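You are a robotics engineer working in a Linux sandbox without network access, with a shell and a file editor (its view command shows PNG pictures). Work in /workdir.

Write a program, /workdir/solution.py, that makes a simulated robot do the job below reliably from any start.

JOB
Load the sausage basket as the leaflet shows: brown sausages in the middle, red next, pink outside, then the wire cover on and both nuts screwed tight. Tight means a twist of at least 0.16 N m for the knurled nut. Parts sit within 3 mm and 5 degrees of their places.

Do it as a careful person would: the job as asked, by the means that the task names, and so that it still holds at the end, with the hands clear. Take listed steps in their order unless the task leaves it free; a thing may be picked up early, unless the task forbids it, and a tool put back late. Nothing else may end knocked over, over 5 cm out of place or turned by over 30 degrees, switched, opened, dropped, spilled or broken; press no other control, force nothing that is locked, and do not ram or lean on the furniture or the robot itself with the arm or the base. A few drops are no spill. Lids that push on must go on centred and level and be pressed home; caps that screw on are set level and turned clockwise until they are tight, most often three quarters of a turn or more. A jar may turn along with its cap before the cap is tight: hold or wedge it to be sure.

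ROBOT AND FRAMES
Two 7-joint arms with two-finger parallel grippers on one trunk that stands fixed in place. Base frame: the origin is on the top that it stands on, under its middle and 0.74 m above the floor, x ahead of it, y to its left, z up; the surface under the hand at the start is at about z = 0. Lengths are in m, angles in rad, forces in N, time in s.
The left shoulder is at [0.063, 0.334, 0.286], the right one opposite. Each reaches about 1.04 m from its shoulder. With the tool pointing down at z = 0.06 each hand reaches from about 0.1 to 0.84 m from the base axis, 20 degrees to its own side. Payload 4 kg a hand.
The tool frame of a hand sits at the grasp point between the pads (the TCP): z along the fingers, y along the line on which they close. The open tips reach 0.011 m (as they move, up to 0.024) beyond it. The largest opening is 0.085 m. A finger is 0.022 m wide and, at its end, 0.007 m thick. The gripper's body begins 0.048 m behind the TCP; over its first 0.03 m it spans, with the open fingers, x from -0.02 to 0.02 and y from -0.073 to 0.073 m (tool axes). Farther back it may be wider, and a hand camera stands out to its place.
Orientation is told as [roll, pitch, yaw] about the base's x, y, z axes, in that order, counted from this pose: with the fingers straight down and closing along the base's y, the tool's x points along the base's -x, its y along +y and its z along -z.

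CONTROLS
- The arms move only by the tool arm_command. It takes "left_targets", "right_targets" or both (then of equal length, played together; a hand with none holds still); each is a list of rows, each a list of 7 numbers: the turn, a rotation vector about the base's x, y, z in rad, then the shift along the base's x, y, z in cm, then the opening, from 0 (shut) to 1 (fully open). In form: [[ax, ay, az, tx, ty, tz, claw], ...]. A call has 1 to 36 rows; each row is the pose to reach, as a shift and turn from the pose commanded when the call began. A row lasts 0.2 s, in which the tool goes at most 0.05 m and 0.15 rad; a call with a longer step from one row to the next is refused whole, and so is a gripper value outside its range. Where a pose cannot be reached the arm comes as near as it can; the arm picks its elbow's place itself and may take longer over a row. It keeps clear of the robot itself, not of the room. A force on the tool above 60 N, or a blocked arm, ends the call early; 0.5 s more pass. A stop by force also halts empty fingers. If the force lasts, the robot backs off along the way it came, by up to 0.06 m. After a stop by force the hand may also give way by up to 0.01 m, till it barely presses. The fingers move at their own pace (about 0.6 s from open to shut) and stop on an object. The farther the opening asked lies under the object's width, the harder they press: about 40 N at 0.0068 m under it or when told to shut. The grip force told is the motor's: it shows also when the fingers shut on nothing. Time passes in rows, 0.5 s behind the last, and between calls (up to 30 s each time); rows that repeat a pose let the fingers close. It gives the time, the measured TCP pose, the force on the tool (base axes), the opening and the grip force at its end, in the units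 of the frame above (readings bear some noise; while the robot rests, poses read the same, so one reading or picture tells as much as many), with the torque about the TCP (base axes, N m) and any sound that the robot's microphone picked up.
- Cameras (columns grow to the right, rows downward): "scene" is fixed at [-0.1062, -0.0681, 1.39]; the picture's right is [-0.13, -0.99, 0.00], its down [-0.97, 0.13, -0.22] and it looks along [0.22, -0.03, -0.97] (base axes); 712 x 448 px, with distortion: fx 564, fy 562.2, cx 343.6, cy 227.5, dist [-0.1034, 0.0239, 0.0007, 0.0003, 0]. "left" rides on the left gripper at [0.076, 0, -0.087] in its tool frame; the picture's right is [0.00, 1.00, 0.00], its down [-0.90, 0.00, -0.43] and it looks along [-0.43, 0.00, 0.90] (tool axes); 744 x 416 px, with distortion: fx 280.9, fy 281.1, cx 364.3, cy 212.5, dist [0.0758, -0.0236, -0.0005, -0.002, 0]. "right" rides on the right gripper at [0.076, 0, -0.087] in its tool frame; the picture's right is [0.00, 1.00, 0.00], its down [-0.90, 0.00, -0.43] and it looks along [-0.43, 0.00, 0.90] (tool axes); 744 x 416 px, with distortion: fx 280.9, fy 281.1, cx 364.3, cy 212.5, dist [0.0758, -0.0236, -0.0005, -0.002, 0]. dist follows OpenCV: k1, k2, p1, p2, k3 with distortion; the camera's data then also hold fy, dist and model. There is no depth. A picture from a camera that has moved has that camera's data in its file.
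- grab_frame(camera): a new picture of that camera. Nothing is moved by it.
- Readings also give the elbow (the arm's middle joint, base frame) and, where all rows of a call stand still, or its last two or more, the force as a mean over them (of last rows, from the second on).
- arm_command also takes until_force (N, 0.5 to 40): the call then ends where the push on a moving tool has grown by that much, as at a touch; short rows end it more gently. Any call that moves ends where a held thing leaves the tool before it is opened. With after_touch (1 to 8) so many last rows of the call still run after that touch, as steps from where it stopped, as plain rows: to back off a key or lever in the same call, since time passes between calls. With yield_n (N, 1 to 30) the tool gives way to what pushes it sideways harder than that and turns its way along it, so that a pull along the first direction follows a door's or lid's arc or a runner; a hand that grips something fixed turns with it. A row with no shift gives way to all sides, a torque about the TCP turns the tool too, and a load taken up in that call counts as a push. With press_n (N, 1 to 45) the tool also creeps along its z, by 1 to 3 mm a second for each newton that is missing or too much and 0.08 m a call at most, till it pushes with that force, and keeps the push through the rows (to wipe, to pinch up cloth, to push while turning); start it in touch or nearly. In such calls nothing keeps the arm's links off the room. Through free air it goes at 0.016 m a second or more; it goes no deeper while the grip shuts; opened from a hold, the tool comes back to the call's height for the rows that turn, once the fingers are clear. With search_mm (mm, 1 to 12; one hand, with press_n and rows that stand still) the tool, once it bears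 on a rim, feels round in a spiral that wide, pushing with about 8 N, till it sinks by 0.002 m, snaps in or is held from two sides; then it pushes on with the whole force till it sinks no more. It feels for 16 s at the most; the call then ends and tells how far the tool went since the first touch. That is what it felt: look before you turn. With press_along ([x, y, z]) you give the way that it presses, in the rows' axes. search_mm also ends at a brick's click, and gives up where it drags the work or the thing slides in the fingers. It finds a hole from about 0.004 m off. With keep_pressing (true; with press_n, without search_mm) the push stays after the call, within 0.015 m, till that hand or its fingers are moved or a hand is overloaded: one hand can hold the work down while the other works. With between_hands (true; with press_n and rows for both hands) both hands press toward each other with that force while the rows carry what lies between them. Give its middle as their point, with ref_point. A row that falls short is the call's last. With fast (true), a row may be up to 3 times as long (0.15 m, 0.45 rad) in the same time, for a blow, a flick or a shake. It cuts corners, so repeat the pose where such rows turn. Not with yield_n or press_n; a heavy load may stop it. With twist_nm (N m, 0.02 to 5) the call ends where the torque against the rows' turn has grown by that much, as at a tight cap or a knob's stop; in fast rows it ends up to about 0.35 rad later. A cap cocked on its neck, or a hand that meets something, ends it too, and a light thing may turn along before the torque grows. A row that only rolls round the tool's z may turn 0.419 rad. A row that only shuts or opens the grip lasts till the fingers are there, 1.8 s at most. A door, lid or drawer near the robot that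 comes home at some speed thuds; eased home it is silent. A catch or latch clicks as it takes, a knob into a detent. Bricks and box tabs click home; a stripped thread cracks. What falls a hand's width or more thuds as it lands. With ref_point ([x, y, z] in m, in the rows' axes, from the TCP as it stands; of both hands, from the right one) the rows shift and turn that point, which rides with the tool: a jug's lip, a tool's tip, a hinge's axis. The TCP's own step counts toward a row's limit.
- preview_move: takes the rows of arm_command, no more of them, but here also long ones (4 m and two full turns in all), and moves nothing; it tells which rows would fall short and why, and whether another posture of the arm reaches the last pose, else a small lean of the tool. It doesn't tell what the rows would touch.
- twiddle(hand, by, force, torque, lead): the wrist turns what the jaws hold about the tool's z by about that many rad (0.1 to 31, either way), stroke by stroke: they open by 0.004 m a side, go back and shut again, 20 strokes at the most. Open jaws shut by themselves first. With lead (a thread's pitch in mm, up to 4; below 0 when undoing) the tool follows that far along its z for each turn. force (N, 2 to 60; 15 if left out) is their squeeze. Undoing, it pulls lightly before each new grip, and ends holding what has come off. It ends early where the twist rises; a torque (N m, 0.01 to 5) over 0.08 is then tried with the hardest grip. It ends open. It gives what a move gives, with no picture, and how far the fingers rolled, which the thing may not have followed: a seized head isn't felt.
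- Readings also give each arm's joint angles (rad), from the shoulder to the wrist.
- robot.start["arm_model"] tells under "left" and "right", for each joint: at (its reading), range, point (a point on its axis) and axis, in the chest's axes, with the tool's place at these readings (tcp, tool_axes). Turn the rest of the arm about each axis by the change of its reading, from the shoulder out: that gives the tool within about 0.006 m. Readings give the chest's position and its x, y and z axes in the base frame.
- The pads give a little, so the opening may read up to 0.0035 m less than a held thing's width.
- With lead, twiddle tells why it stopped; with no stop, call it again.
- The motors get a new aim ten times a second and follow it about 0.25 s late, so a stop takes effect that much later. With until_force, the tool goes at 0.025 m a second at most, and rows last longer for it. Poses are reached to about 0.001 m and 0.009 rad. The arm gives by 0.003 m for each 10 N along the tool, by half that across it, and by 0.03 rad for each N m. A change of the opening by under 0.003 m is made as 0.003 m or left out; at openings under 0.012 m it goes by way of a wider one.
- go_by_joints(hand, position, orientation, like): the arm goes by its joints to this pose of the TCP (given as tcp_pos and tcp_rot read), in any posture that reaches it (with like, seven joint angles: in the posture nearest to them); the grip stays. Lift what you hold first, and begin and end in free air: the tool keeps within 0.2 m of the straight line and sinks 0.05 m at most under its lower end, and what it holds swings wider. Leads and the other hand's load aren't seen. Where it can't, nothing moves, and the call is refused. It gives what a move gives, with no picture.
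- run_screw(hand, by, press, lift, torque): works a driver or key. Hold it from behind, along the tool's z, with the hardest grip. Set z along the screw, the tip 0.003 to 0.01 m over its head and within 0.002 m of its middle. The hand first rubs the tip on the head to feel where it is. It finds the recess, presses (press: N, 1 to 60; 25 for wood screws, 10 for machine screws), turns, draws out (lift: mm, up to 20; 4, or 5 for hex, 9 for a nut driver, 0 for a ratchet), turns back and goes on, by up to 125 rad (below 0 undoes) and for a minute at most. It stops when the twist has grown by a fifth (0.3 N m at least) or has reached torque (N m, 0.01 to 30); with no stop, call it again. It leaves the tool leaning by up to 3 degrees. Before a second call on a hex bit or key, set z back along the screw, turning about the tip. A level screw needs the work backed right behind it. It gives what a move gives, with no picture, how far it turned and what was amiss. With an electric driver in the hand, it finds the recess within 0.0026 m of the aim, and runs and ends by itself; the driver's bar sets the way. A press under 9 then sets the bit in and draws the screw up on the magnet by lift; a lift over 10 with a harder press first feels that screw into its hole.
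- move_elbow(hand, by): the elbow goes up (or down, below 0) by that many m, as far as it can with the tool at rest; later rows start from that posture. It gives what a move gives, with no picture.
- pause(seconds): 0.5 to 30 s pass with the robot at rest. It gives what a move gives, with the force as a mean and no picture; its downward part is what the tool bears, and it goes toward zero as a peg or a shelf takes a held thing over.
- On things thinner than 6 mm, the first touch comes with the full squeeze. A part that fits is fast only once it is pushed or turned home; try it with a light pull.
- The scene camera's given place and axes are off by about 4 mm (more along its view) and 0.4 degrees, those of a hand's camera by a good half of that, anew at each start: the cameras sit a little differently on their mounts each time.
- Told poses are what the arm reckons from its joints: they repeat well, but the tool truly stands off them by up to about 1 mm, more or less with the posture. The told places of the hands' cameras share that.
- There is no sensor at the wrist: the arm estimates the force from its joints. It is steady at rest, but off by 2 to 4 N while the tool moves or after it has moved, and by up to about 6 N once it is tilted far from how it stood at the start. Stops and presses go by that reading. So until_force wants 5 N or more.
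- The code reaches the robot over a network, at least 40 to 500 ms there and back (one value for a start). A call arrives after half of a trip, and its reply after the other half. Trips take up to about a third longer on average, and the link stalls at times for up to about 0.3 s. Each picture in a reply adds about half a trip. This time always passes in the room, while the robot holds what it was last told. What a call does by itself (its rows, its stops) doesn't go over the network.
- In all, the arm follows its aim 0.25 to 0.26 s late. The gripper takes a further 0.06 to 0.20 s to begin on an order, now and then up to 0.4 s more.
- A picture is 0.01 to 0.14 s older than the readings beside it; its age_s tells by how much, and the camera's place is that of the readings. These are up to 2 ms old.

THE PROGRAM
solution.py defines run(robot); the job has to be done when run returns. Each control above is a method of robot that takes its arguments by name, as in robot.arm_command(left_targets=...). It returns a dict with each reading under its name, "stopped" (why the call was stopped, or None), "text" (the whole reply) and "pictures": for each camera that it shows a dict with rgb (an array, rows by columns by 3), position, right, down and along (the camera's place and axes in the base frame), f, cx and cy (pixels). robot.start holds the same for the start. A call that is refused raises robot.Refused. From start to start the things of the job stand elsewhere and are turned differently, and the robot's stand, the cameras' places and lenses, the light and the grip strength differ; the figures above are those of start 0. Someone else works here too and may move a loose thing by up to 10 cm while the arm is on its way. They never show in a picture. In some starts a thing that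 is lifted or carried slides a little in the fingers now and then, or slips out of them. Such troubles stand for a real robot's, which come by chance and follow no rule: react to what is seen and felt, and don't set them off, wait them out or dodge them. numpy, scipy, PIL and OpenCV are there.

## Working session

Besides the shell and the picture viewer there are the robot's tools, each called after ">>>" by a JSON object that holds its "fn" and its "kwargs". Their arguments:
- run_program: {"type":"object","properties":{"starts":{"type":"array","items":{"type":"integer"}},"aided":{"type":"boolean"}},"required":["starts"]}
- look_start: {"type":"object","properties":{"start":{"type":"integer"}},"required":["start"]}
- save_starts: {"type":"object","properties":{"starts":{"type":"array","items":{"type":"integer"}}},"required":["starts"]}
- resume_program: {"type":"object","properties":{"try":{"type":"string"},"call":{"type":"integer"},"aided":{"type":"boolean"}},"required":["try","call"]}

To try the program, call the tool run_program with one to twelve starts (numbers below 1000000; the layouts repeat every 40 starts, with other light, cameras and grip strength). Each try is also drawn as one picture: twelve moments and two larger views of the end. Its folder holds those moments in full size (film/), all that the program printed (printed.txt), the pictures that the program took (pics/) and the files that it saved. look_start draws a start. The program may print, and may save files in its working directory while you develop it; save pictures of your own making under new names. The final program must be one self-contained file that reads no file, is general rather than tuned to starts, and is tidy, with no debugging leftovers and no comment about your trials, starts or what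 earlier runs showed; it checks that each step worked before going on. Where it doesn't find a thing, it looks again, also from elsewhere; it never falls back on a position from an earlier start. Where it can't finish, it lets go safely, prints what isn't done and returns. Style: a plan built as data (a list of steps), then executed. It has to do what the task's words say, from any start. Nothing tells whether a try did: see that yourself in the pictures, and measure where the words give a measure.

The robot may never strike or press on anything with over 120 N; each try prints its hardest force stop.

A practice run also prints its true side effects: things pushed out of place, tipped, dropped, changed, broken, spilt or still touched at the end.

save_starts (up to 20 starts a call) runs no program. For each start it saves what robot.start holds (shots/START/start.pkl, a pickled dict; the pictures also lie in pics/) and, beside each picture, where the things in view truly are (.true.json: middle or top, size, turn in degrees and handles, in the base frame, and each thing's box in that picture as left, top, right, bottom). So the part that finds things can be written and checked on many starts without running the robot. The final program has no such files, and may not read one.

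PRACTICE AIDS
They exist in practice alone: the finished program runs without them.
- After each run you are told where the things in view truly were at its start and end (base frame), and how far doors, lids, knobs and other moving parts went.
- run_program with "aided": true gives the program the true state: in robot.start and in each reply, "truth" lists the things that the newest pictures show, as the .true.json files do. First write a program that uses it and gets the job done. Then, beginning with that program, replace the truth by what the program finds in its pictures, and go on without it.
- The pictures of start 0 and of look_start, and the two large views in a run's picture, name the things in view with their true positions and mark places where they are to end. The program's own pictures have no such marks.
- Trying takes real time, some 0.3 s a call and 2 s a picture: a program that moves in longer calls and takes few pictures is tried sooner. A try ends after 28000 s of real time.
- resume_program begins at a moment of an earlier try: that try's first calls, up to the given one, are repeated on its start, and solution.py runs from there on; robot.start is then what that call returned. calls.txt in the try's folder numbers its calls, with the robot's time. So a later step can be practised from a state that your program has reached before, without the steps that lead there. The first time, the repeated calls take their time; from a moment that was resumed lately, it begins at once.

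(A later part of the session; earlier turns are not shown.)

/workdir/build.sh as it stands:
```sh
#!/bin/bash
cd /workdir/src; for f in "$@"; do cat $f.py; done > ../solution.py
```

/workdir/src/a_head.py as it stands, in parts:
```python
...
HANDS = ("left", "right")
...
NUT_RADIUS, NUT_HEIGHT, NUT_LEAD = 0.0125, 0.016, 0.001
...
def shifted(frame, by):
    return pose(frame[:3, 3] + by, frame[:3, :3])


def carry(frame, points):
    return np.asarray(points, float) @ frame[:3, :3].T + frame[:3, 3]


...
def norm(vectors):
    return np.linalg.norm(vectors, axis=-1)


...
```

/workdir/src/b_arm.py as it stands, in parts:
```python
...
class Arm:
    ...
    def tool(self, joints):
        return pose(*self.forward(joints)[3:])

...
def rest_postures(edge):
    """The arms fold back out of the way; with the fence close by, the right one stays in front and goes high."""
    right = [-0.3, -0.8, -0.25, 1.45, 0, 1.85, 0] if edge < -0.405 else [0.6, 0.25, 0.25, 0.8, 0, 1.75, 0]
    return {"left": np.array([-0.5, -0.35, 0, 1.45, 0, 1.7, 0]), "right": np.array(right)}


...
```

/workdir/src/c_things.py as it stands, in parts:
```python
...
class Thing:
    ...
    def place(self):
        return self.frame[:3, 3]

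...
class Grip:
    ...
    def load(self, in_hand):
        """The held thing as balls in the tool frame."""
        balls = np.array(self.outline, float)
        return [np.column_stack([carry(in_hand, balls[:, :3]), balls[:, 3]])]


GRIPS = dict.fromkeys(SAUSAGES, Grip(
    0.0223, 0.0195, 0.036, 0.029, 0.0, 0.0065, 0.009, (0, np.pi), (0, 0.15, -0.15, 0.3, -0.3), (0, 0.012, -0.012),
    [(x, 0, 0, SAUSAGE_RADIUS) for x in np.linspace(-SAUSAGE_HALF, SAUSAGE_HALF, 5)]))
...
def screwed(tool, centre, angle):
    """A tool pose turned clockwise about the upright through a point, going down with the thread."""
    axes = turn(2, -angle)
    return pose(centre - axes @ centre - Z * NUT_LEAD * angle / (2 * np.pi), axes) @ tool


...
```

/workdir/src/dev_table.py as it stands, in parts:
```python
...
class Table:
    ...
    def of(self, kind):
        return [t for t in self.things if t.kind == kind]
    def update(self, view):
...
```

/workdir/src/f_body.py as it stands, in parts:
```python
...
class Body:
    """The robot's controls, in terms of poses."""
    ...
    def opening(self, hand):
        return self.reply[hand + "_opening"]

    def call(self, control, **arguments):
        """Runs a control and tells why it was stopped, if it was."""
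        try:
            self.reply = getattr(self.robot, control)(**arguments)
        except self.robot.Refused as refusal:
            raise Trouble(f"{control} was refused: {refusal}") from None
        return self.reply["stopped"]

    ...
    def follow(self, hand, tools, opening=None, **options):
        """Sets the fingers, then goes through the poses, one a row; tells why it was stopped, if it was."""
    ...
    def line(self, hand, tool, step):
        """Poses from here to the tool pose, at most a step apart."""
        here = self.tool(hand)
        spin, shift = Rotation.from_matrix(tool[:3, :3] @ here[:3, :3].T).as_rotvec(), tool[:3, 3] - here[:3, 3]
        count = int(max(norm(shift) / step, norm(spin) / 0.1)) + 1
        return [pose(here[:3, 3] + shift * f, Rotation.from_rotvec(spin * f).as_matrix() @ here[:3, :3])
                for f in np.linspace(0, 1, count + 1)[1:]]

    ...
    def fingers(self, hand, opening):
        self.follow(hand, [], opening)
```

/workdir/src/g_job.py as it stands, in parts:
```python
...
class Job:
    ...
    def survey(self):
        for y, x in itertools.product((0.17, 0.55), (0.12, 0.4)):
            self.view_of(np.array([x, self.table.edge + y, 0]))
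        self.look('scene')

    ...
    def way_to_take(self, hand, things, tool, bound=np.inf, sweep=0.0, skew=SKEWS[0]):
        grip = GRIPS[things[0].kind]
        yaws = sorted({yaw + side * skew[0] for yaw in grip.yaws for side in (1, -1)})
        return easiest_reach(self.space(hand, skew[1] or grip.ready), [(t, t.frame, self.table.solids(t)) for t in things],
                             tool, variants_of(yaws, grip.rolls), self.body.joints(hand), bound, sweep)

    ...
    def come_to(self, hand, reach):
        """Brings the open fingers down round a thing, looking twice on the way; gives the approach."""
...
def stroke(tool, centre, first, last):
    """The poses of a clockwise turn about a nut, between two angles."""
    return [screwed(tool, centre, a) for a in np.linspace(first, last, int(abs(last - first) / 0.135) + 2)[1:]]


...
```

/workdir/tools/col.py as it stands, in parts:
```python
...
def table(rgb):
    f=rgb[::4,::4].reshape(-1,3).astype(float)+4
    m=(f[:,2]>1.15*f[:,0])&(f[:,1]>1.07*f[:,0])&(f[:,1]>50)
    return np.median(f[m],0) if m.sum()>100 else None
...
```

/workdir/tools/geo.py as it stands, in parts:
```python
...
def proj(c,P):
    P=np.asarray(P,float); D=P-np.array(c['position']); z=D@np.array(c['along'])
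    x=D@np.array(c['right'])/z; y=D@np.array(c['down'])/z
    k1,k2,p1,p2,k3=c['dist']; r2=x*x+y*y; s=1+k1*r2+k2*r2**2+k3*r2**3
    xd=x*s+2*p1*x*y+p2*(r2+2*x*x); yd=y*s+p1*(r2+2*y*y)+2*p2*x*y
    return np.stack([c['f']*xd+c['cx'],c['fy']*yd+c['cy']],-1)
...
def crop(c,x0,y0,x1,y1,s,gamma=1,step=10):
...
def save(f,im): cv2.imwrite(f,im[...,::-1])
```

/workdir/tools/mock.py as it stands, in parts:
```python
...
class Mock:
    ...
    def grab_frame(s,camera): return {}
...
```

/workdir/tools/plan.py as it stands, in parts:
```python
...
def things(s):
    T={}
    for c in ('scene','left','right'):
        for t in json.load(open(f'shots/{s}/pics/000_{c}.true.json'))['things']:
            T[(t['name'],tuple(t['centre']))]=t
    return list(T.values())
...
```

```bash
cd /workdir && tail -3 runs/022_start8/calls.txt; python3 -c "
import sys; sys.path.insert(0,'tools')
from plan import things
for s in (0,13,8): print([ (t['name'],t['yaw']) for t in things(s) if 'basket' in t['name']])"; cat > src/exp6.py <<'EOF'

def run(robot):
    body=Body(robot); hand='left'; body.asked[hand]=0.033; grip=GRIPS['nut']
    def nut():
        t=[t for t in robot.grab_frame(camera=hand)['truth'] if t['name']=='knurled nut']; return min(t,key=lambda t:norm(np.array(t['centre'])-body.tool(hand)[:3,3]))
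    T=body.tool(hand); print(T[:3,2]); centre=np.array([0.2,-0.139,0.051]); centre=carry(T,0.0195*Z)
    start=screwed(T,centre,-1.0)
    def undo():
        body.follow(hand,body.line(hand,T,0.01),grip.release); body.fingers(hand,0); body.follow(hand,stroke(start,centre,1.0,0.4)); body.fingers(hand,grip.release); print('undone',nut()['yaw'])
    for tq in (0.1,0.13,0.16,0.19,0.25):
        undo()
        body.call('twiddle',hand=hand,by=1.5,torque=tq,lead=1.0); print(tq,nut()['yaw'],[l for l in body.reply['text'].split('\n') if not l.startswith(('left_','right_','chest','time'))][:3])
        body.asked[hand]=body.opening(hand)
    for rows in (0.03,0.135):
      for rep in range(2):
        undo()
        body.follow(hand,body.line(hand,start,0.01),grip.release); body.fingers(hand,0)
        body.follow(hand,[screwed(start,centre,a) for a in np.arange(rows,1.01,rows)]); body.fingers(hand,grip.release); print('own',rows,nut()['yaw'])
EOF
./build.sh a_head b_arm c_things f_body dev_truth dev_table dev_log g_job exp6
```

```text
444 736.0 s arm_command
445 737.2 s pause
446 737.4 s grab_frame
[('sausage basket', -94.0)]
[('sausage basket', -82.0)]
[('sausage basket', -92.0)]
```

>>> {"fn": "resume_program", "kwargs": {"try": "022_start8", "call": 445, "aided": true}}

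```text
start 8: the program ran to its end; ended at 891 s after 75 calls; force stops 0; side effects: none; picture: runs/023_start8/film.png
truly, at the start (base frame, m): sausage basket middle [0.198, -0.27, 0.026], turned -92.0 degrees; pork sausage middle [0.283, -0.05, 0.02], turned 177.0 degrees; chorizo sausage middle [0.167, 0.011, 0.02], turned 17.0 degrees; beef sausage middle [0.235, -0.032, 0.02], turned 0.0 degrees; beef sausage middle [0.292, -0.543, 0.02], turned 6.0 degrees; chorizo sausage middle [0.232, -0.544, 0.02], turned 1.0 degrees; pork sausage middle [0.165, -0.516, 0.02], turned -154.0 degrees; wire cover middle [0.395, -0.193, 0.022], turned -90.0 degrees; knurled nut middle [0.369, 0.024, 0.008], turned 2.0 degrees; knurled nut middle [0.394, -0.417, 0.008], turned 156.0 degrees; courgette slice middle [0.356, 0.128, 0.022], turned -130.0 degrees; meat board middle [0.235, -0.032, 0.004], turned -90.0 degrees; corn wheel middle [0.28, 0.128, 0.023], turned 110.0 degrees; leaflet middle [0.562, -0.296, 0.133], turned -89.0 degrees; corn wheel middle [0.356, 0.203, 0.023], turned -170.0 degrees; onion slice middle [0.204, 0.128, 0.02], turned -10.0 degrees
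truly, at the end (base frame, m): sausage basket middle [0.196, -0.265, 0.026], turned -92.0 degrees; pork sausage middle [0.197, -0.17, 0.026], turned 88.0 degrees; chorizo sausage middle [0.198, -0.208, 0.026], turned 89.0 degrees; beef sausage middle [0.196, -0.246, 0.026], turned 89.0 degrees; beef sausage middle [0.196, -0.284, 0.026], turned -92.0 degrees; chorizo sausage middle [0.194, -0.322, 0.026], turned -91.0 degrees; pork sausage middle [0.193, -0.36, 0.026], turned -92.0 degrees; wire cover middle [0.196, -0.265, 0.061], turned -92.0 degrees; knurled nut middle [0.2, -0.138, 0.051], turned 4.0 degrees; knurled nut middle [0.192, -0.392, 0.057], turned 106.0 degrees; meat board middle [0.235, -0.032, 0.004], turned -90.0 degrees; onion slice middle [0.204, 0.128, 0.02], turned -10.0 degrees; corn wheel middle [0.28, 0.128, 0.023], turned 110.0 degrees; courgette slice middle [0.356, 0.128, 0.022], turned -130.0 degrees; courgette slice middle [0.204, 0.203, 0.022], turned -50.0 degrees; vegetable board middle [0.28, 0.203, 0.004], turned -90.0 degrees
[-0.0026  0.0058 -1.    ]
undone 20.0
0.1 18.0 ['fingers rolled: 0.035', 'strokes: 2', 'stopped: the twist at the wrist rose to the torque asked for']
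undone 52.0
0.13 13.0 ['fingers rolled: 0.559', 'strokes: 2', 'stopped: the twist at the wrist rose to the torque asked for']
undone 47.0
0.16 12.0 ['fingers rolled: 0.541', 'strokes: 2', 'stopped: the twist at the wrist rose to the torque asked for']
undone 58.0
0.19 8.0 ['fingers rolled: 0.716', 'strokes: 2', 'stopped: the twist at the wrist rose to the torque asked for']
undone 22.0
0.25 4.0 ['fingers rolled: 0.192', 'strokes: 2', 'stopped: the twist at the wrist rose to the torque asked for']
undone 20.0
own 0.03 5.0
undone 21.0
own 0.03 4.0
undone 20.0
own 0.135 5.0
undone 36.0
own 0.135 4.0
```

```bash
cd /workdir && tail -22 runs/020_start4/calls.txt | cut -c1-60 | tr '\n' ';'; cat > src/exp5.py <<'EOF'

def run(robot):
    robot.start['truth']=robot.grab_frame(camera='scene')['truth']
    job=Job(robot); body=job.body; job.table.edge=-0.78; job.rests=rest_postures(-0.78)
    for h in HANDS: body.asked[h]=body.opening(h)
    job.survey()
    B=job.table.basket; nuts=job.table.of('nut'); print([n.place for n in nuts])
    nut=min(nuts,key=lambda n:n.place[1]); grip=GRIPS['nut']
    hand='right'; reach=job.way_to_take(hand,[nut],grip.tool(0),np.inf,2.0) or job.way_to_take(hand,[nut],grip.tool(0.3),np.inf,2.0); print(reach.tool[:3,2])
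    start=job.come_to(hand,reach)[2]; centre=nut.place.copy(); angle=0; total=0.5
    for i in range(29):
        if angle: body.follow(hand, stroke(start, centre, angle, 0), grip.release)
        sq=0 if i>22 or i<17 else 0.0248-[0.002,0.003,0.004,0.005,0.006,0.004][i-17]
        body.fingers(hand,sq); F=body.reply[hand+'_grip_force']
        sweep=2.0 if total<36 else 1.0
        body.follow(hand,stroke(start,centre,0,sweep)); angle=sweep; total+=sweep
        start=shifted(start,-Z*NUT_LEAD*angle/(2*np.pi)*(total<37))
        if total>31 or i%5==0:
            T=robot.grab_frame(camera=hand)['truth']; t=[t for t in T if t['name']=='knurled nut']; t=min(t,key=lambda t:norm(np.array(t['centre'])-centre))
            print(total,sq,F,t['yaw'],t['centre'],[(b['centre'],b['yaw']) for b in T if 'basket' in b['name']])
EOF
./build.sh a_head b_arm c_things f_body dev_truth dev_table dev_log g_job exp5
```

```text
215 330.4 s arm_command;216 331.6 s pause;217 332.8 s arm_command;218 334.0 s pause;219 334.8 s arm_command;220 336.3 s arm_command;221 337.7 s arm_command;222 338.7 s arm_command;223 340.4 s arm_command;224 340.5 s grab_frame;225 373.5 s go_by_joints;226 373.6 s grab_frame;227 375.3 s arm_command;228 375.4 s grab_frame;229 376.5 s arm_command;230 377.5 s arm_command;231 380.3 s arm_command;232 381.3 s arm_command;233 386.6 s arm_command;234 392.4 s arm_command;235 393.4 s arm_command;236 398.7 s arm_command;
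```

>>> {"fn": "resume_program", "kwargs": {"try": "020_start4", "call": 223, "aided": true}}

```text
start 4: the program ran to its end; ended at 601 s after 121 calls; force stops 0; side effects: sb nut0 is still touched; picture: runs/024_start4/film.png
truly, at the start (base frame, m): sausage basket middle [0.211, -0.408, 0.026], turned -95.0 degrees; pork sausage middle [0.288, -0.114, 0.016], turned -83.0 degrees; chorizo sausage middle [0.051, -0.156, 0.017], turned 60.0 degrees; beef sausage middle [0.163, -0.167, 0.02], turned 4.0 degrees; beef sausage middle [0.217, -0.656, 0.02], turned -1.0 degrees; chorizo sausage middle [0.157, -0.649, 0.02], turned -6.0 degrees; pork sausage middle [0.07, -0.662, 0.02], turned 6.0 degrees; wire cover middle [0.364, -0.45, 0.022], turned -89.0 degrees; knurled nut middle [0.407, -0.253, 0.008], turned -48.0 degrees; knurled nut middle [0.052, -0.406, 0.008], turned 168.0 degrees; courgette slice middle [0.356, -0.022, 0.022], turned -130.0 degrees; corn wheel middle [0.356, 0.053, 0.023], turned -170.0 degrees; meat board middle [0.157, -0.649, 0.004], turned -96.0 degrees; leaflet middle [0.564, 0.255, 0.133], turned -90.0 degrees; onion slice middle [0.356, 0.128, 0.02], turned 150.0 degrees; corn wheel middle [0.28, -0.022, 0.023], turned 110.0 degrees
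truly, at the end (base frame, m): sausage basket middle [0.21, -0.405, 0.026], turned -95.0 degrees; pork sausage middle [0.219, -0.311, 0.026], turned -95.0 degrees; chorizo sausage middle [0.218, -0.349, 0.026], turned 85.0 degrees; beef sausage middle [0.208, -0.423, 0.026], turned -95.0 degrees; beef sausage middle [0.212, -0.386, 0.026], turned -96.0 degrees; chorizo sausage middle [0.205, -0.461, 0.026], turned -95.0 degrees; pork sausage middle [0.2, -0.498, 0.026], turned -95.0 degrees; wire cover middle [0.21, -0.405, 0.061], turned -96.0 degrees; knurled nut middle [0.198, -0.531, 0.051], turned -49.0 degrees; knurled nut middle [0.052, -0.406, 0.008], turned 168.0 degrees; meat board middle [0.156, -0.649, 0.004], turned -97.0 degrees; leaflet middle [0.553, -0.431, 0.133], turned -93.0 degrees; meat board middle [0.162, -0.168, 0.004], turned -85.0 degrees
[array([ 0.2  , -0.532,  0.057]), array([ 0.052, -0.406,  0.008])]
[-0.2955  0.     -0.9553]
2.5 0 43.6 -163.0 [0.2, -0.531, 0.057] [([0.211, -0.405, 0.026], -95.0)]
12.5 0 44.1 -14.0 [0.201, -0.531, 0.055] [([0.211, -0.405, 0.026], -95.0)]
22.5 0 43.8 159.0 [0.2, -0.531, 0.054] [([0.211, -0.405, 0.026], -95.0)]
32.5 0 43.5 -52.0 [0.199, -0.531, 0.052] [([0.211, -0.405, 0.026], -95.0)]
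34.5 0 44.3 -163.0 [0.199, -0.531, 0.052] [([0.211, -0.405, 0.026], -95.0)]
36.5 0.0228 16.5 82.0 [0.2, -0.532, 0.051] [([0.211, -0.405, 0.026], -95.0)]
37.5 0.0218 17.3 24.0 [0.2, -0.531, 0.051] [([0.211, -0.405, 0.026], -95.0)]
38.5 0.0208 16.8 -26.0 [0.198, -0.531, 0.051] [([0.21, -0.404, 0.026], -96.0)]
39.5 0.019799999999999998 24.9 -37.0 [0.198, -0.531, 0.051] [([0.21, -0.404, 0.026], -96.0)]
40.5 0.018799999999999997 26.3 -38.0 [0.198, -0.531, 0.051] [([0.21, -0.404, 0.026], -95.0)]
41.5 0.0208 17.4 -38.0 [0.198, -0.531, 0.051] [([0.21, -0.404, 0.026], -95.0)]
42.5 0 44.4 -48.0 [0.198, -0.531, 0.051] [([0.21, -0.404, 0.026], -95.0)]
43.5 0 43.9 -48.0 [0.198, -0.531, 0.051] [([0.21, -0.405, 0.026], -95.0)]
44.5 0 43.7 -48.0 [0.198, -0.531, 0.051] [([0.21, -0.405, 0.026], -95.0)]
45.5 0 44.1 -48.0 [0.198, -0.531, 0.051] [([0.21, -0.405, 0.026], -95.0)]
46.5 0 43.6 -49.0 [0.198, -0.531, 0.051] [([0.21, -0.405, 0.026], -95.0)]
47.5 0 43.3 -49.0 [0.198, -0.531, 0.051] [([0.21, -0.405, 0.026], -95.0)]
```

```bash
cd /workdir && cat tools/grid.py; ls runs/020_start8/pics | wc -l; python3 - <<'EOF'
import pickle,glob
P=sorted(glob.glob('runs/020_start8/pics/*.png')); L=sorted(glob.glob('runs/020_start8/look*.pkl'))
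print(len(P),len(L),P[:6])
for l,p in zip(L,P[3:]):
    r=pickle.load(open(l,'rb')); print(l[-7:-4],p[-13:-4].split('/')[-1],r['held'] and r['held'][1],round(r['reply'].get(r['camera']+'_tcp_pos',[0,0,0])[2],2),end='; ')
EOF
```

```text
import sys,cv2,numpy as np
# usage: grid.py out cols scale files...
out,cols,sc=sys.argv[1],int(sys.argv[2]),float(sys.argv[3])
ims=[]
for f in sys.argv[4:]:
    im=cv2.imread(f); im=cv2.resize(im,(int(744*sc),int(416*sc)),interpolation=cv2.INTER_CUBIC if sc>1 else cv2.INTER_AREA)
    cv2.putText(im,f.split('/')[-1][:-4],(3,14),0,0.5,(0,255,255),1); ims.append(im)
while len(ims)%cols: ims.append(np.zeros_like(ims[0]))
cv2.imwrite(out,np.vstack([np.hstack(ims[i:i+cols]) for i in range(0,len(ims),cols)]))
124
62 59 ['runs/020_start8/pics/000_left.png', 'runs/020_start8/pics/000_right.png', 'runs/020_start8/pics/000_scene.png', 'runs/020_start8/pics/006_right.png', 'runs/020_start8/pics/009_right.png', 'runs/020_start8/pics/013_right.png']
001 006_right None 0.3; 002 009_right None 0.3; 003 013_right None 0.31; 004 015_right None 0.3; 005 016_scene None 0; 006 024_left None 0.14; 007 026_left None 0.06; 008 037_left brown 0.14; 009 039_left brown 0.07; 010 050_left None 0.14; 011 059_right None 0.13; 012 061_right None 0.07; 013 071_right brown 0.14; 014 073_right brown 0.08; 015 084_right None 0.14; 016 091_left None 0.14; 017 093_left None 0.07; 018 102_left red 0.14; 019 104_left red 0.07; 020 114_left None 0.14; 021 120_right None 0.13; 022 123_right None 0.07; 023 132_right red 0.14; 024 134_right red 0.08; 025 143_right None 0.14; 026 149_left None 0.14; 027 151_left None 0.07; 028 159_left pink 0.15; 029 162_left pink 0.07; 030 175_left None 0.15; 031 181_right None 0.14; 032 183_right None 0.07; 033 192_right pink 0.13; 034 200_right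 None 0.13; 035 203_right None 0.12; 036 205_right None 0.06; 037 215_right pink 0.14; 038 217_right pink 0.07; 039 227_right None 0.14; 040 233_left None 0.14; 041 236_left None 0.07; 042 244_left cover 0.18; 043 246_left cover 0.11; 044 256_left None 0.18; 045 259_left None 0.13; 046 261_left None 0.05; 047 269_left nut 0.18; 048 271_left nut 0.1; 049 281_left nut 0.1; 050 293_left None 0.18; 051 296_left None 0.12; 052 298_left None 0.06; 053 307_left nut 0.17; 054 309_left nut 0.1; 055 321_left nut 0.1; 056 333_left nut 0.1; 057 351_left None 0.17; 058 355_left None 0.18; 059 357_left None 0.1; 
```

```bash
cd /workdir && d=runs/020_start8/pics; python3 tools/grid.py tmp/g.png 2 1 $d/006_right.png $d/024_left.png $d/026_left.png $d/134_right.png $d/227_right.png $d/244_left.png $d/246_left.png $d/271_left.png
```

```text
(no output)
```

View /workdir/tmp/g.png

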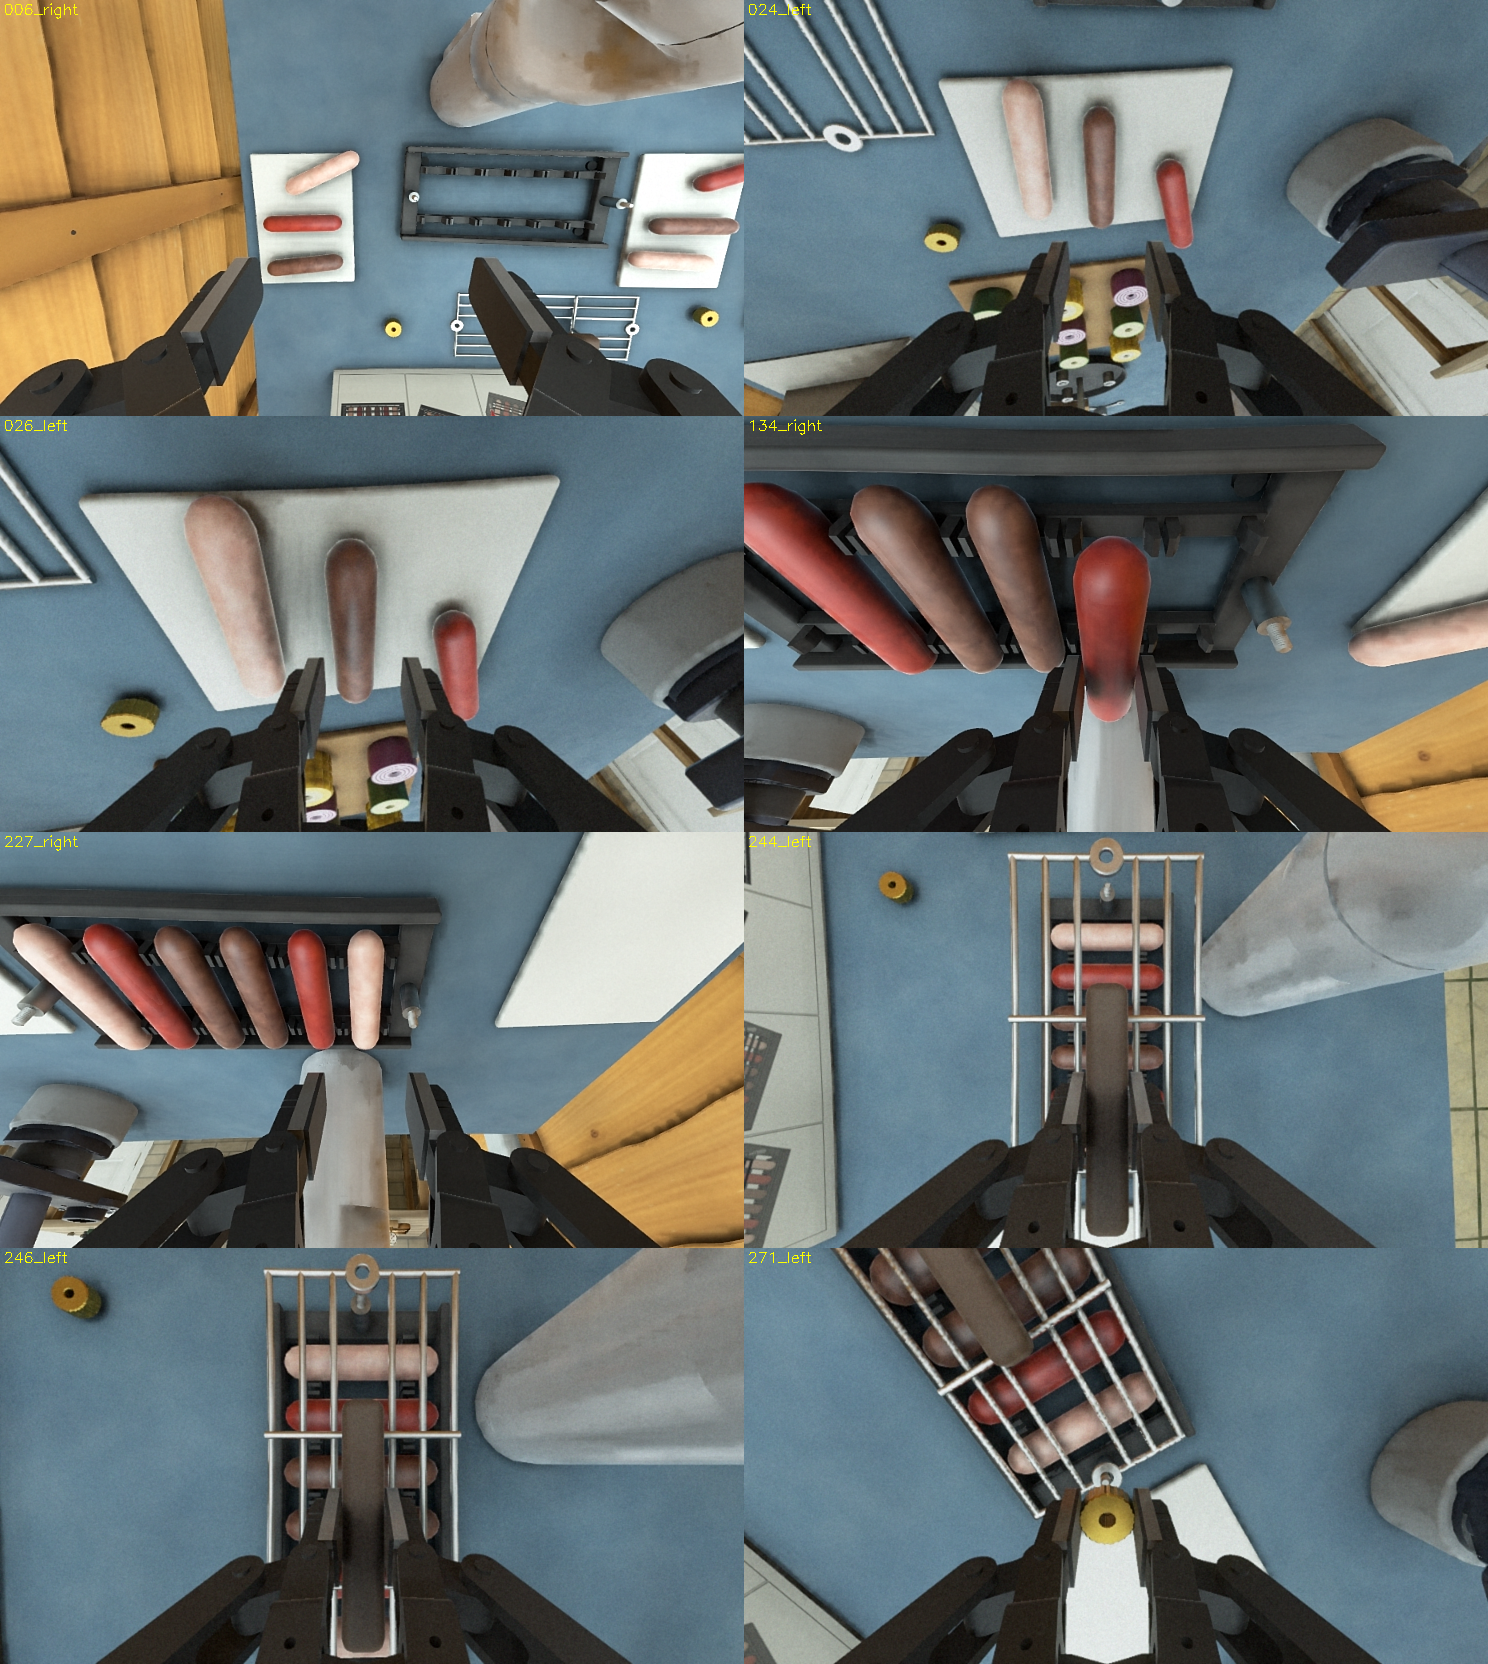

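```bash
cd /workdir && cat > tools/data.py <<'EOF'
"""pictures with truth: start pictures and looks of aided runs"""
import glob,pickle,json,sys,os,numpy as np,cv2
sys.path.insert(0,'/workdir/tools')
from geo import load
def starts(ns=range(40),cams=('scene','left','right')):
    for n in ns:
        st=pickle.load(open(f'/workdir/shots/{n}/start.pkl','rb'))
        for c in cams:
            t=json.load(open(f'/workdir/shots/{n}/pics/000_{c}.true.json'))
            yield dict(name=f's{n}{c[0]}',n=n,camera=c,picture=st['pictures'][c],reply=st,truth=t if isinstance(t,list) else t.get('things',t),held=None)
def looks(run):
    P=sorted(glob.glob(f'/workdir/runs/{run}/pics/*.png'),key=lambda p:int(os.path.basename(p).split('_')[0])); L=sorted(glob.glob(f'/workdir/runs/{run}/look*.pkl'))
    for l,p in zip(L,P[3:]):
        r=pickle.load(open(l,'rb')); r.update(name=os.path.basename(p)[:-4],picture=load(p),n=int(run.split('start')[1])); yield r
RUNS=['011_start0','011_start13','020_start4','020_start2','020_start8']
EOF
cat > tmp/col.py <<'EOF'
import sys; sys.path.insert(0,'/workdir/tools')
from data import *; from geo import proj
from collections import defaultdict
np.set_printoptions(precision=2,suppress=True,linewidth=200)
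r=next(starts()); print(type(r['truth']),r['truth'][0] if isinstance(r['truth'],list) else r['truth'].keys())
S=defaultdict(list); TT=[]
def feat(rgb):
    L=np.log(rgb.astype(float)+10); return np.stack([L[...,0]-L[...,1],L[...,2]-L[...,1],L.mean(-1)],-1)
for r in list(starts())+[x for run in RUNS for x in looks(run)]:
    c=r['picture']; c={k:(np.array(v) if isinstance(v,list) else v) for k,v in c.items()}; F=feat(c['rgb']); H,W=F.shape[:2]
    def at(P):
        P=np.array(P); uv=proj(c,P); D=P-c['position']; ok=(D@c['along']>0.55*np.linalg.norm(D,axis=-1))&(uv[:,0]>1)&(uv[:,0]<W-2)&(uv[:,1]>1)&(uv[:,1]<(H-2 if r['camera']=='scene' else 250)); uv=np.round(uv[ok]).astype(int); return F[uv[:,1],uv[:,0]]
    f=F.reshape(-1,3); blue=(f[:,0]<-0.07)&(f[:,1]-f[:,0]>0.13)&(f[:,1]>-0.03)&(f[:,2]>3.9)
    if blue.mean()<0.03: print(r['name'],blue.mean()); continue
    T=np.median(f[blue],0); TT.append(T); tag='S' if r['camera']=='scene' else 'H'
    S[tag+'table']+=list(f[blue][::997]-T)
    for t in r['truth']:
        a=np.radians(t['yaw']); ex=np.array([np.cos(a),np.sin(a),0]); ey=np.array([-ex[1],ex[0],0]); p=np.array(t['centre']); n=t['name']; up=np.array([0,0,1.])
        if 'sausage' in n and 'basket' not in n: P=[p+ey*s for s in np.linspace(-.035,.035,7)]
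        elif n=='knurled nut': P=[p+up*.008+.008*(ex*np.cos(k)+ey*np.sin(k)) for k in range(6)]
        elif n=='sausage basket': P=[p-up*.014+ex*s*.127+ey*k for s in(1,-1) for k in(-.04,-.03,.03,.04)]
        elif n=='wire cover': P=[p+up*.015+ex*k for k in np.linspace(-.035,.035,5)]
        elif n=='meat board': P=[p+up*.004+ex*.08*s+ey*.055*k for s in(1,-1) for k in(1,0,-1)]
        elif n=='corn wheel': P=[p+up*.012+.012*(ex*np.cos(k)+ey*np.sin(k)) for k in range(6)]
        else: continue
        v=at(P)
        if len(v)>=4: S[tag+n].append(np.median(v,0)-T)
print(np.percentile(TT,[0,5,50,95,100],axis=0).T)
for k in sorted(S):
    v=np.array(S[k]); print(f'{k:18}',len(v),*np.percentile(v,[3,12,50,88,97],axis=0).T)
EOF
python3 tmp/col.py
```

```text
<class 'list'> {'name': 'sausage basket', 'centre': [0.245, -0.111, 0.026], 'size': [0.274, 0.126, 0.052], 'yaw': -94.0, 'tilt': 0, 'foot_top_z': [0.0, 0.052], 'box': [284, 181, 397, 238]}
s14l 0.013631487799834575
[[-0.33 -0.26 -0.22 -0.17 -0.11]
 [ 0.02  0.05  0.09  0.14  0.17]
 [ 4.58  4.71  4.92  5.14  5.25]]
Hbeef sausage      265 [0.32 0.36 0.44 0.51 0.55] [-0.32 -0.24 -0.2  -0.17 -0.15] [-0.55 -0.37 -0.09  0.09  0.19]
Hchorizo sausage   223 [0.45 0.68 0.85 1.05 1.12] [-0.42 -0.34 -0.18 -0.14 -0.13] [-0.59 -0.38 -0.21  0.02  0.18]
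Hcorn wheel        53 [0.2  0.2  0.24 0.26 0.28] [-0.37 -0.31 -0.25 -0.18 -0.14] [0.41 0.42 0.5  0.6  0.62]
Hknurled nut       148 [0.21 0.25 0.31 0.54 0.63] [-1.11 -0.95 -0.66 -0.37 -0.24] [-0.47 -0.29  0.24  0.47  0.53]
Hmeat board        108 [-0.02 -0.01  0.    0.04  0.23] [-0.33 -0.03 -0.01  0.    0.01] [-0.41 -0.29 -0.05  0.03  0.06]
Hpork sausage      190 [0.2  0.25 0.32 0.38 0.41] [-0.22 -0.2  -0.17 -0.14 -0.11] [0.1  0.26 0.45 0.55 0.62]
Hsausage basket    146 [0.16 0.17 0.19 0.22 0.28] [-0.16 -0.14 -0.12 -0.11 -0.1 ] [-0.67 -0.58 -0.38 -0.27 -0.1 ]
Htable             34710 [-0.03 -0.02  0.    0.03  0.07] [-0.04 -0.02  0.    0.01  0.02] [-0.63 -0.22 -0.    0.1   0.16]
Hwire cover        83 [0.31 0.31 0.33 0.36 0.36] [-0.25 -0.24 -0.22 -0.2  -0.2 ] [-0.22 -0.2  -0.12 -0.05 -0.02]
Sbeef sausage      88 [0.25 0.39 0.45 0.54 0.56] [-0.31 -0.28 -0.21 -0.17 -0.16] [-0.36 -0.31 -0.09  0.04  0.12]
Schorizo sausage   87 [0.21 0.75 0.86 1.03 1.08] [-0.36 -0.3  -0.18 -0.15 -0.12] [-0.47 -0.37 -0.1   0.05  0.37]
Scorn wheel        65 [0.16 0.22 0.25 0.29 0.31] [-0.59 -0.55 -0.42 -0.16 -0.11] [-0.36  0.33  0.51  0.61  0.62]
Sknurled nut       87 [0.04 0.17 0.26 0.39 0.5 ] [-0.8  -0.67 -0.49 -0.14 -0.07] [-0.45 -0.26 -0.03  0.48  0.59]
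Smeat board        65 [-0.03 -0.02  0.    0.06  0.13] [-0.09 -0.05 -0.01  0.    0.01] [-0.29 -0.21 -0.09  0.    0.16]
Spork sausage      87 [0.21 0.26 0.34 0.39 0.41] [-0.21 -0.2  -0.17 -0.14 -0.11] [0.27 0.4  0.49 0.58 0.6 ]
Ssausage basket    44 [0.12 0.15 0.17 0.18 0.2 ] [-0.13 -0.12 -0.11 -0.09 -0.08] [-0.5  -0.44 -0.36 -0.29  0.05]
Stable             3712 [-0.05 -0.02 -0.    0.1   0.16] [-0.1  -0.03  0.    0.02  0.03] [-0.58 -0.25  0.    0.13  0.32]
Swire cover        44 [0.14 0.23 0.33 0.35 0.36] [-0.25 -0.24 -0.22 -0.16 -0.09] [-0.67 -0.49 -0.16 -0.11  0.51]
```

```bash
cd /workdir && python3 - <<'EOF'
import sys; sys.path.insert(0,'tools')
from data import *; from geo import *
ims=[r['picture']['rgb'].astype(float) for r in starts(cams=('left','right'))]
c=load('runs/020_start8/pics/009_right.png'); a=crop(c,140,240,300,416,4,0.6)
c=load('runs/020_start8/pics/233_left.png'); b=crop(c,270,220,460,396,4,0.6)
save('tmp/g.png',np.hstack([a,b]))
EOF
```

```text
(no output)
```

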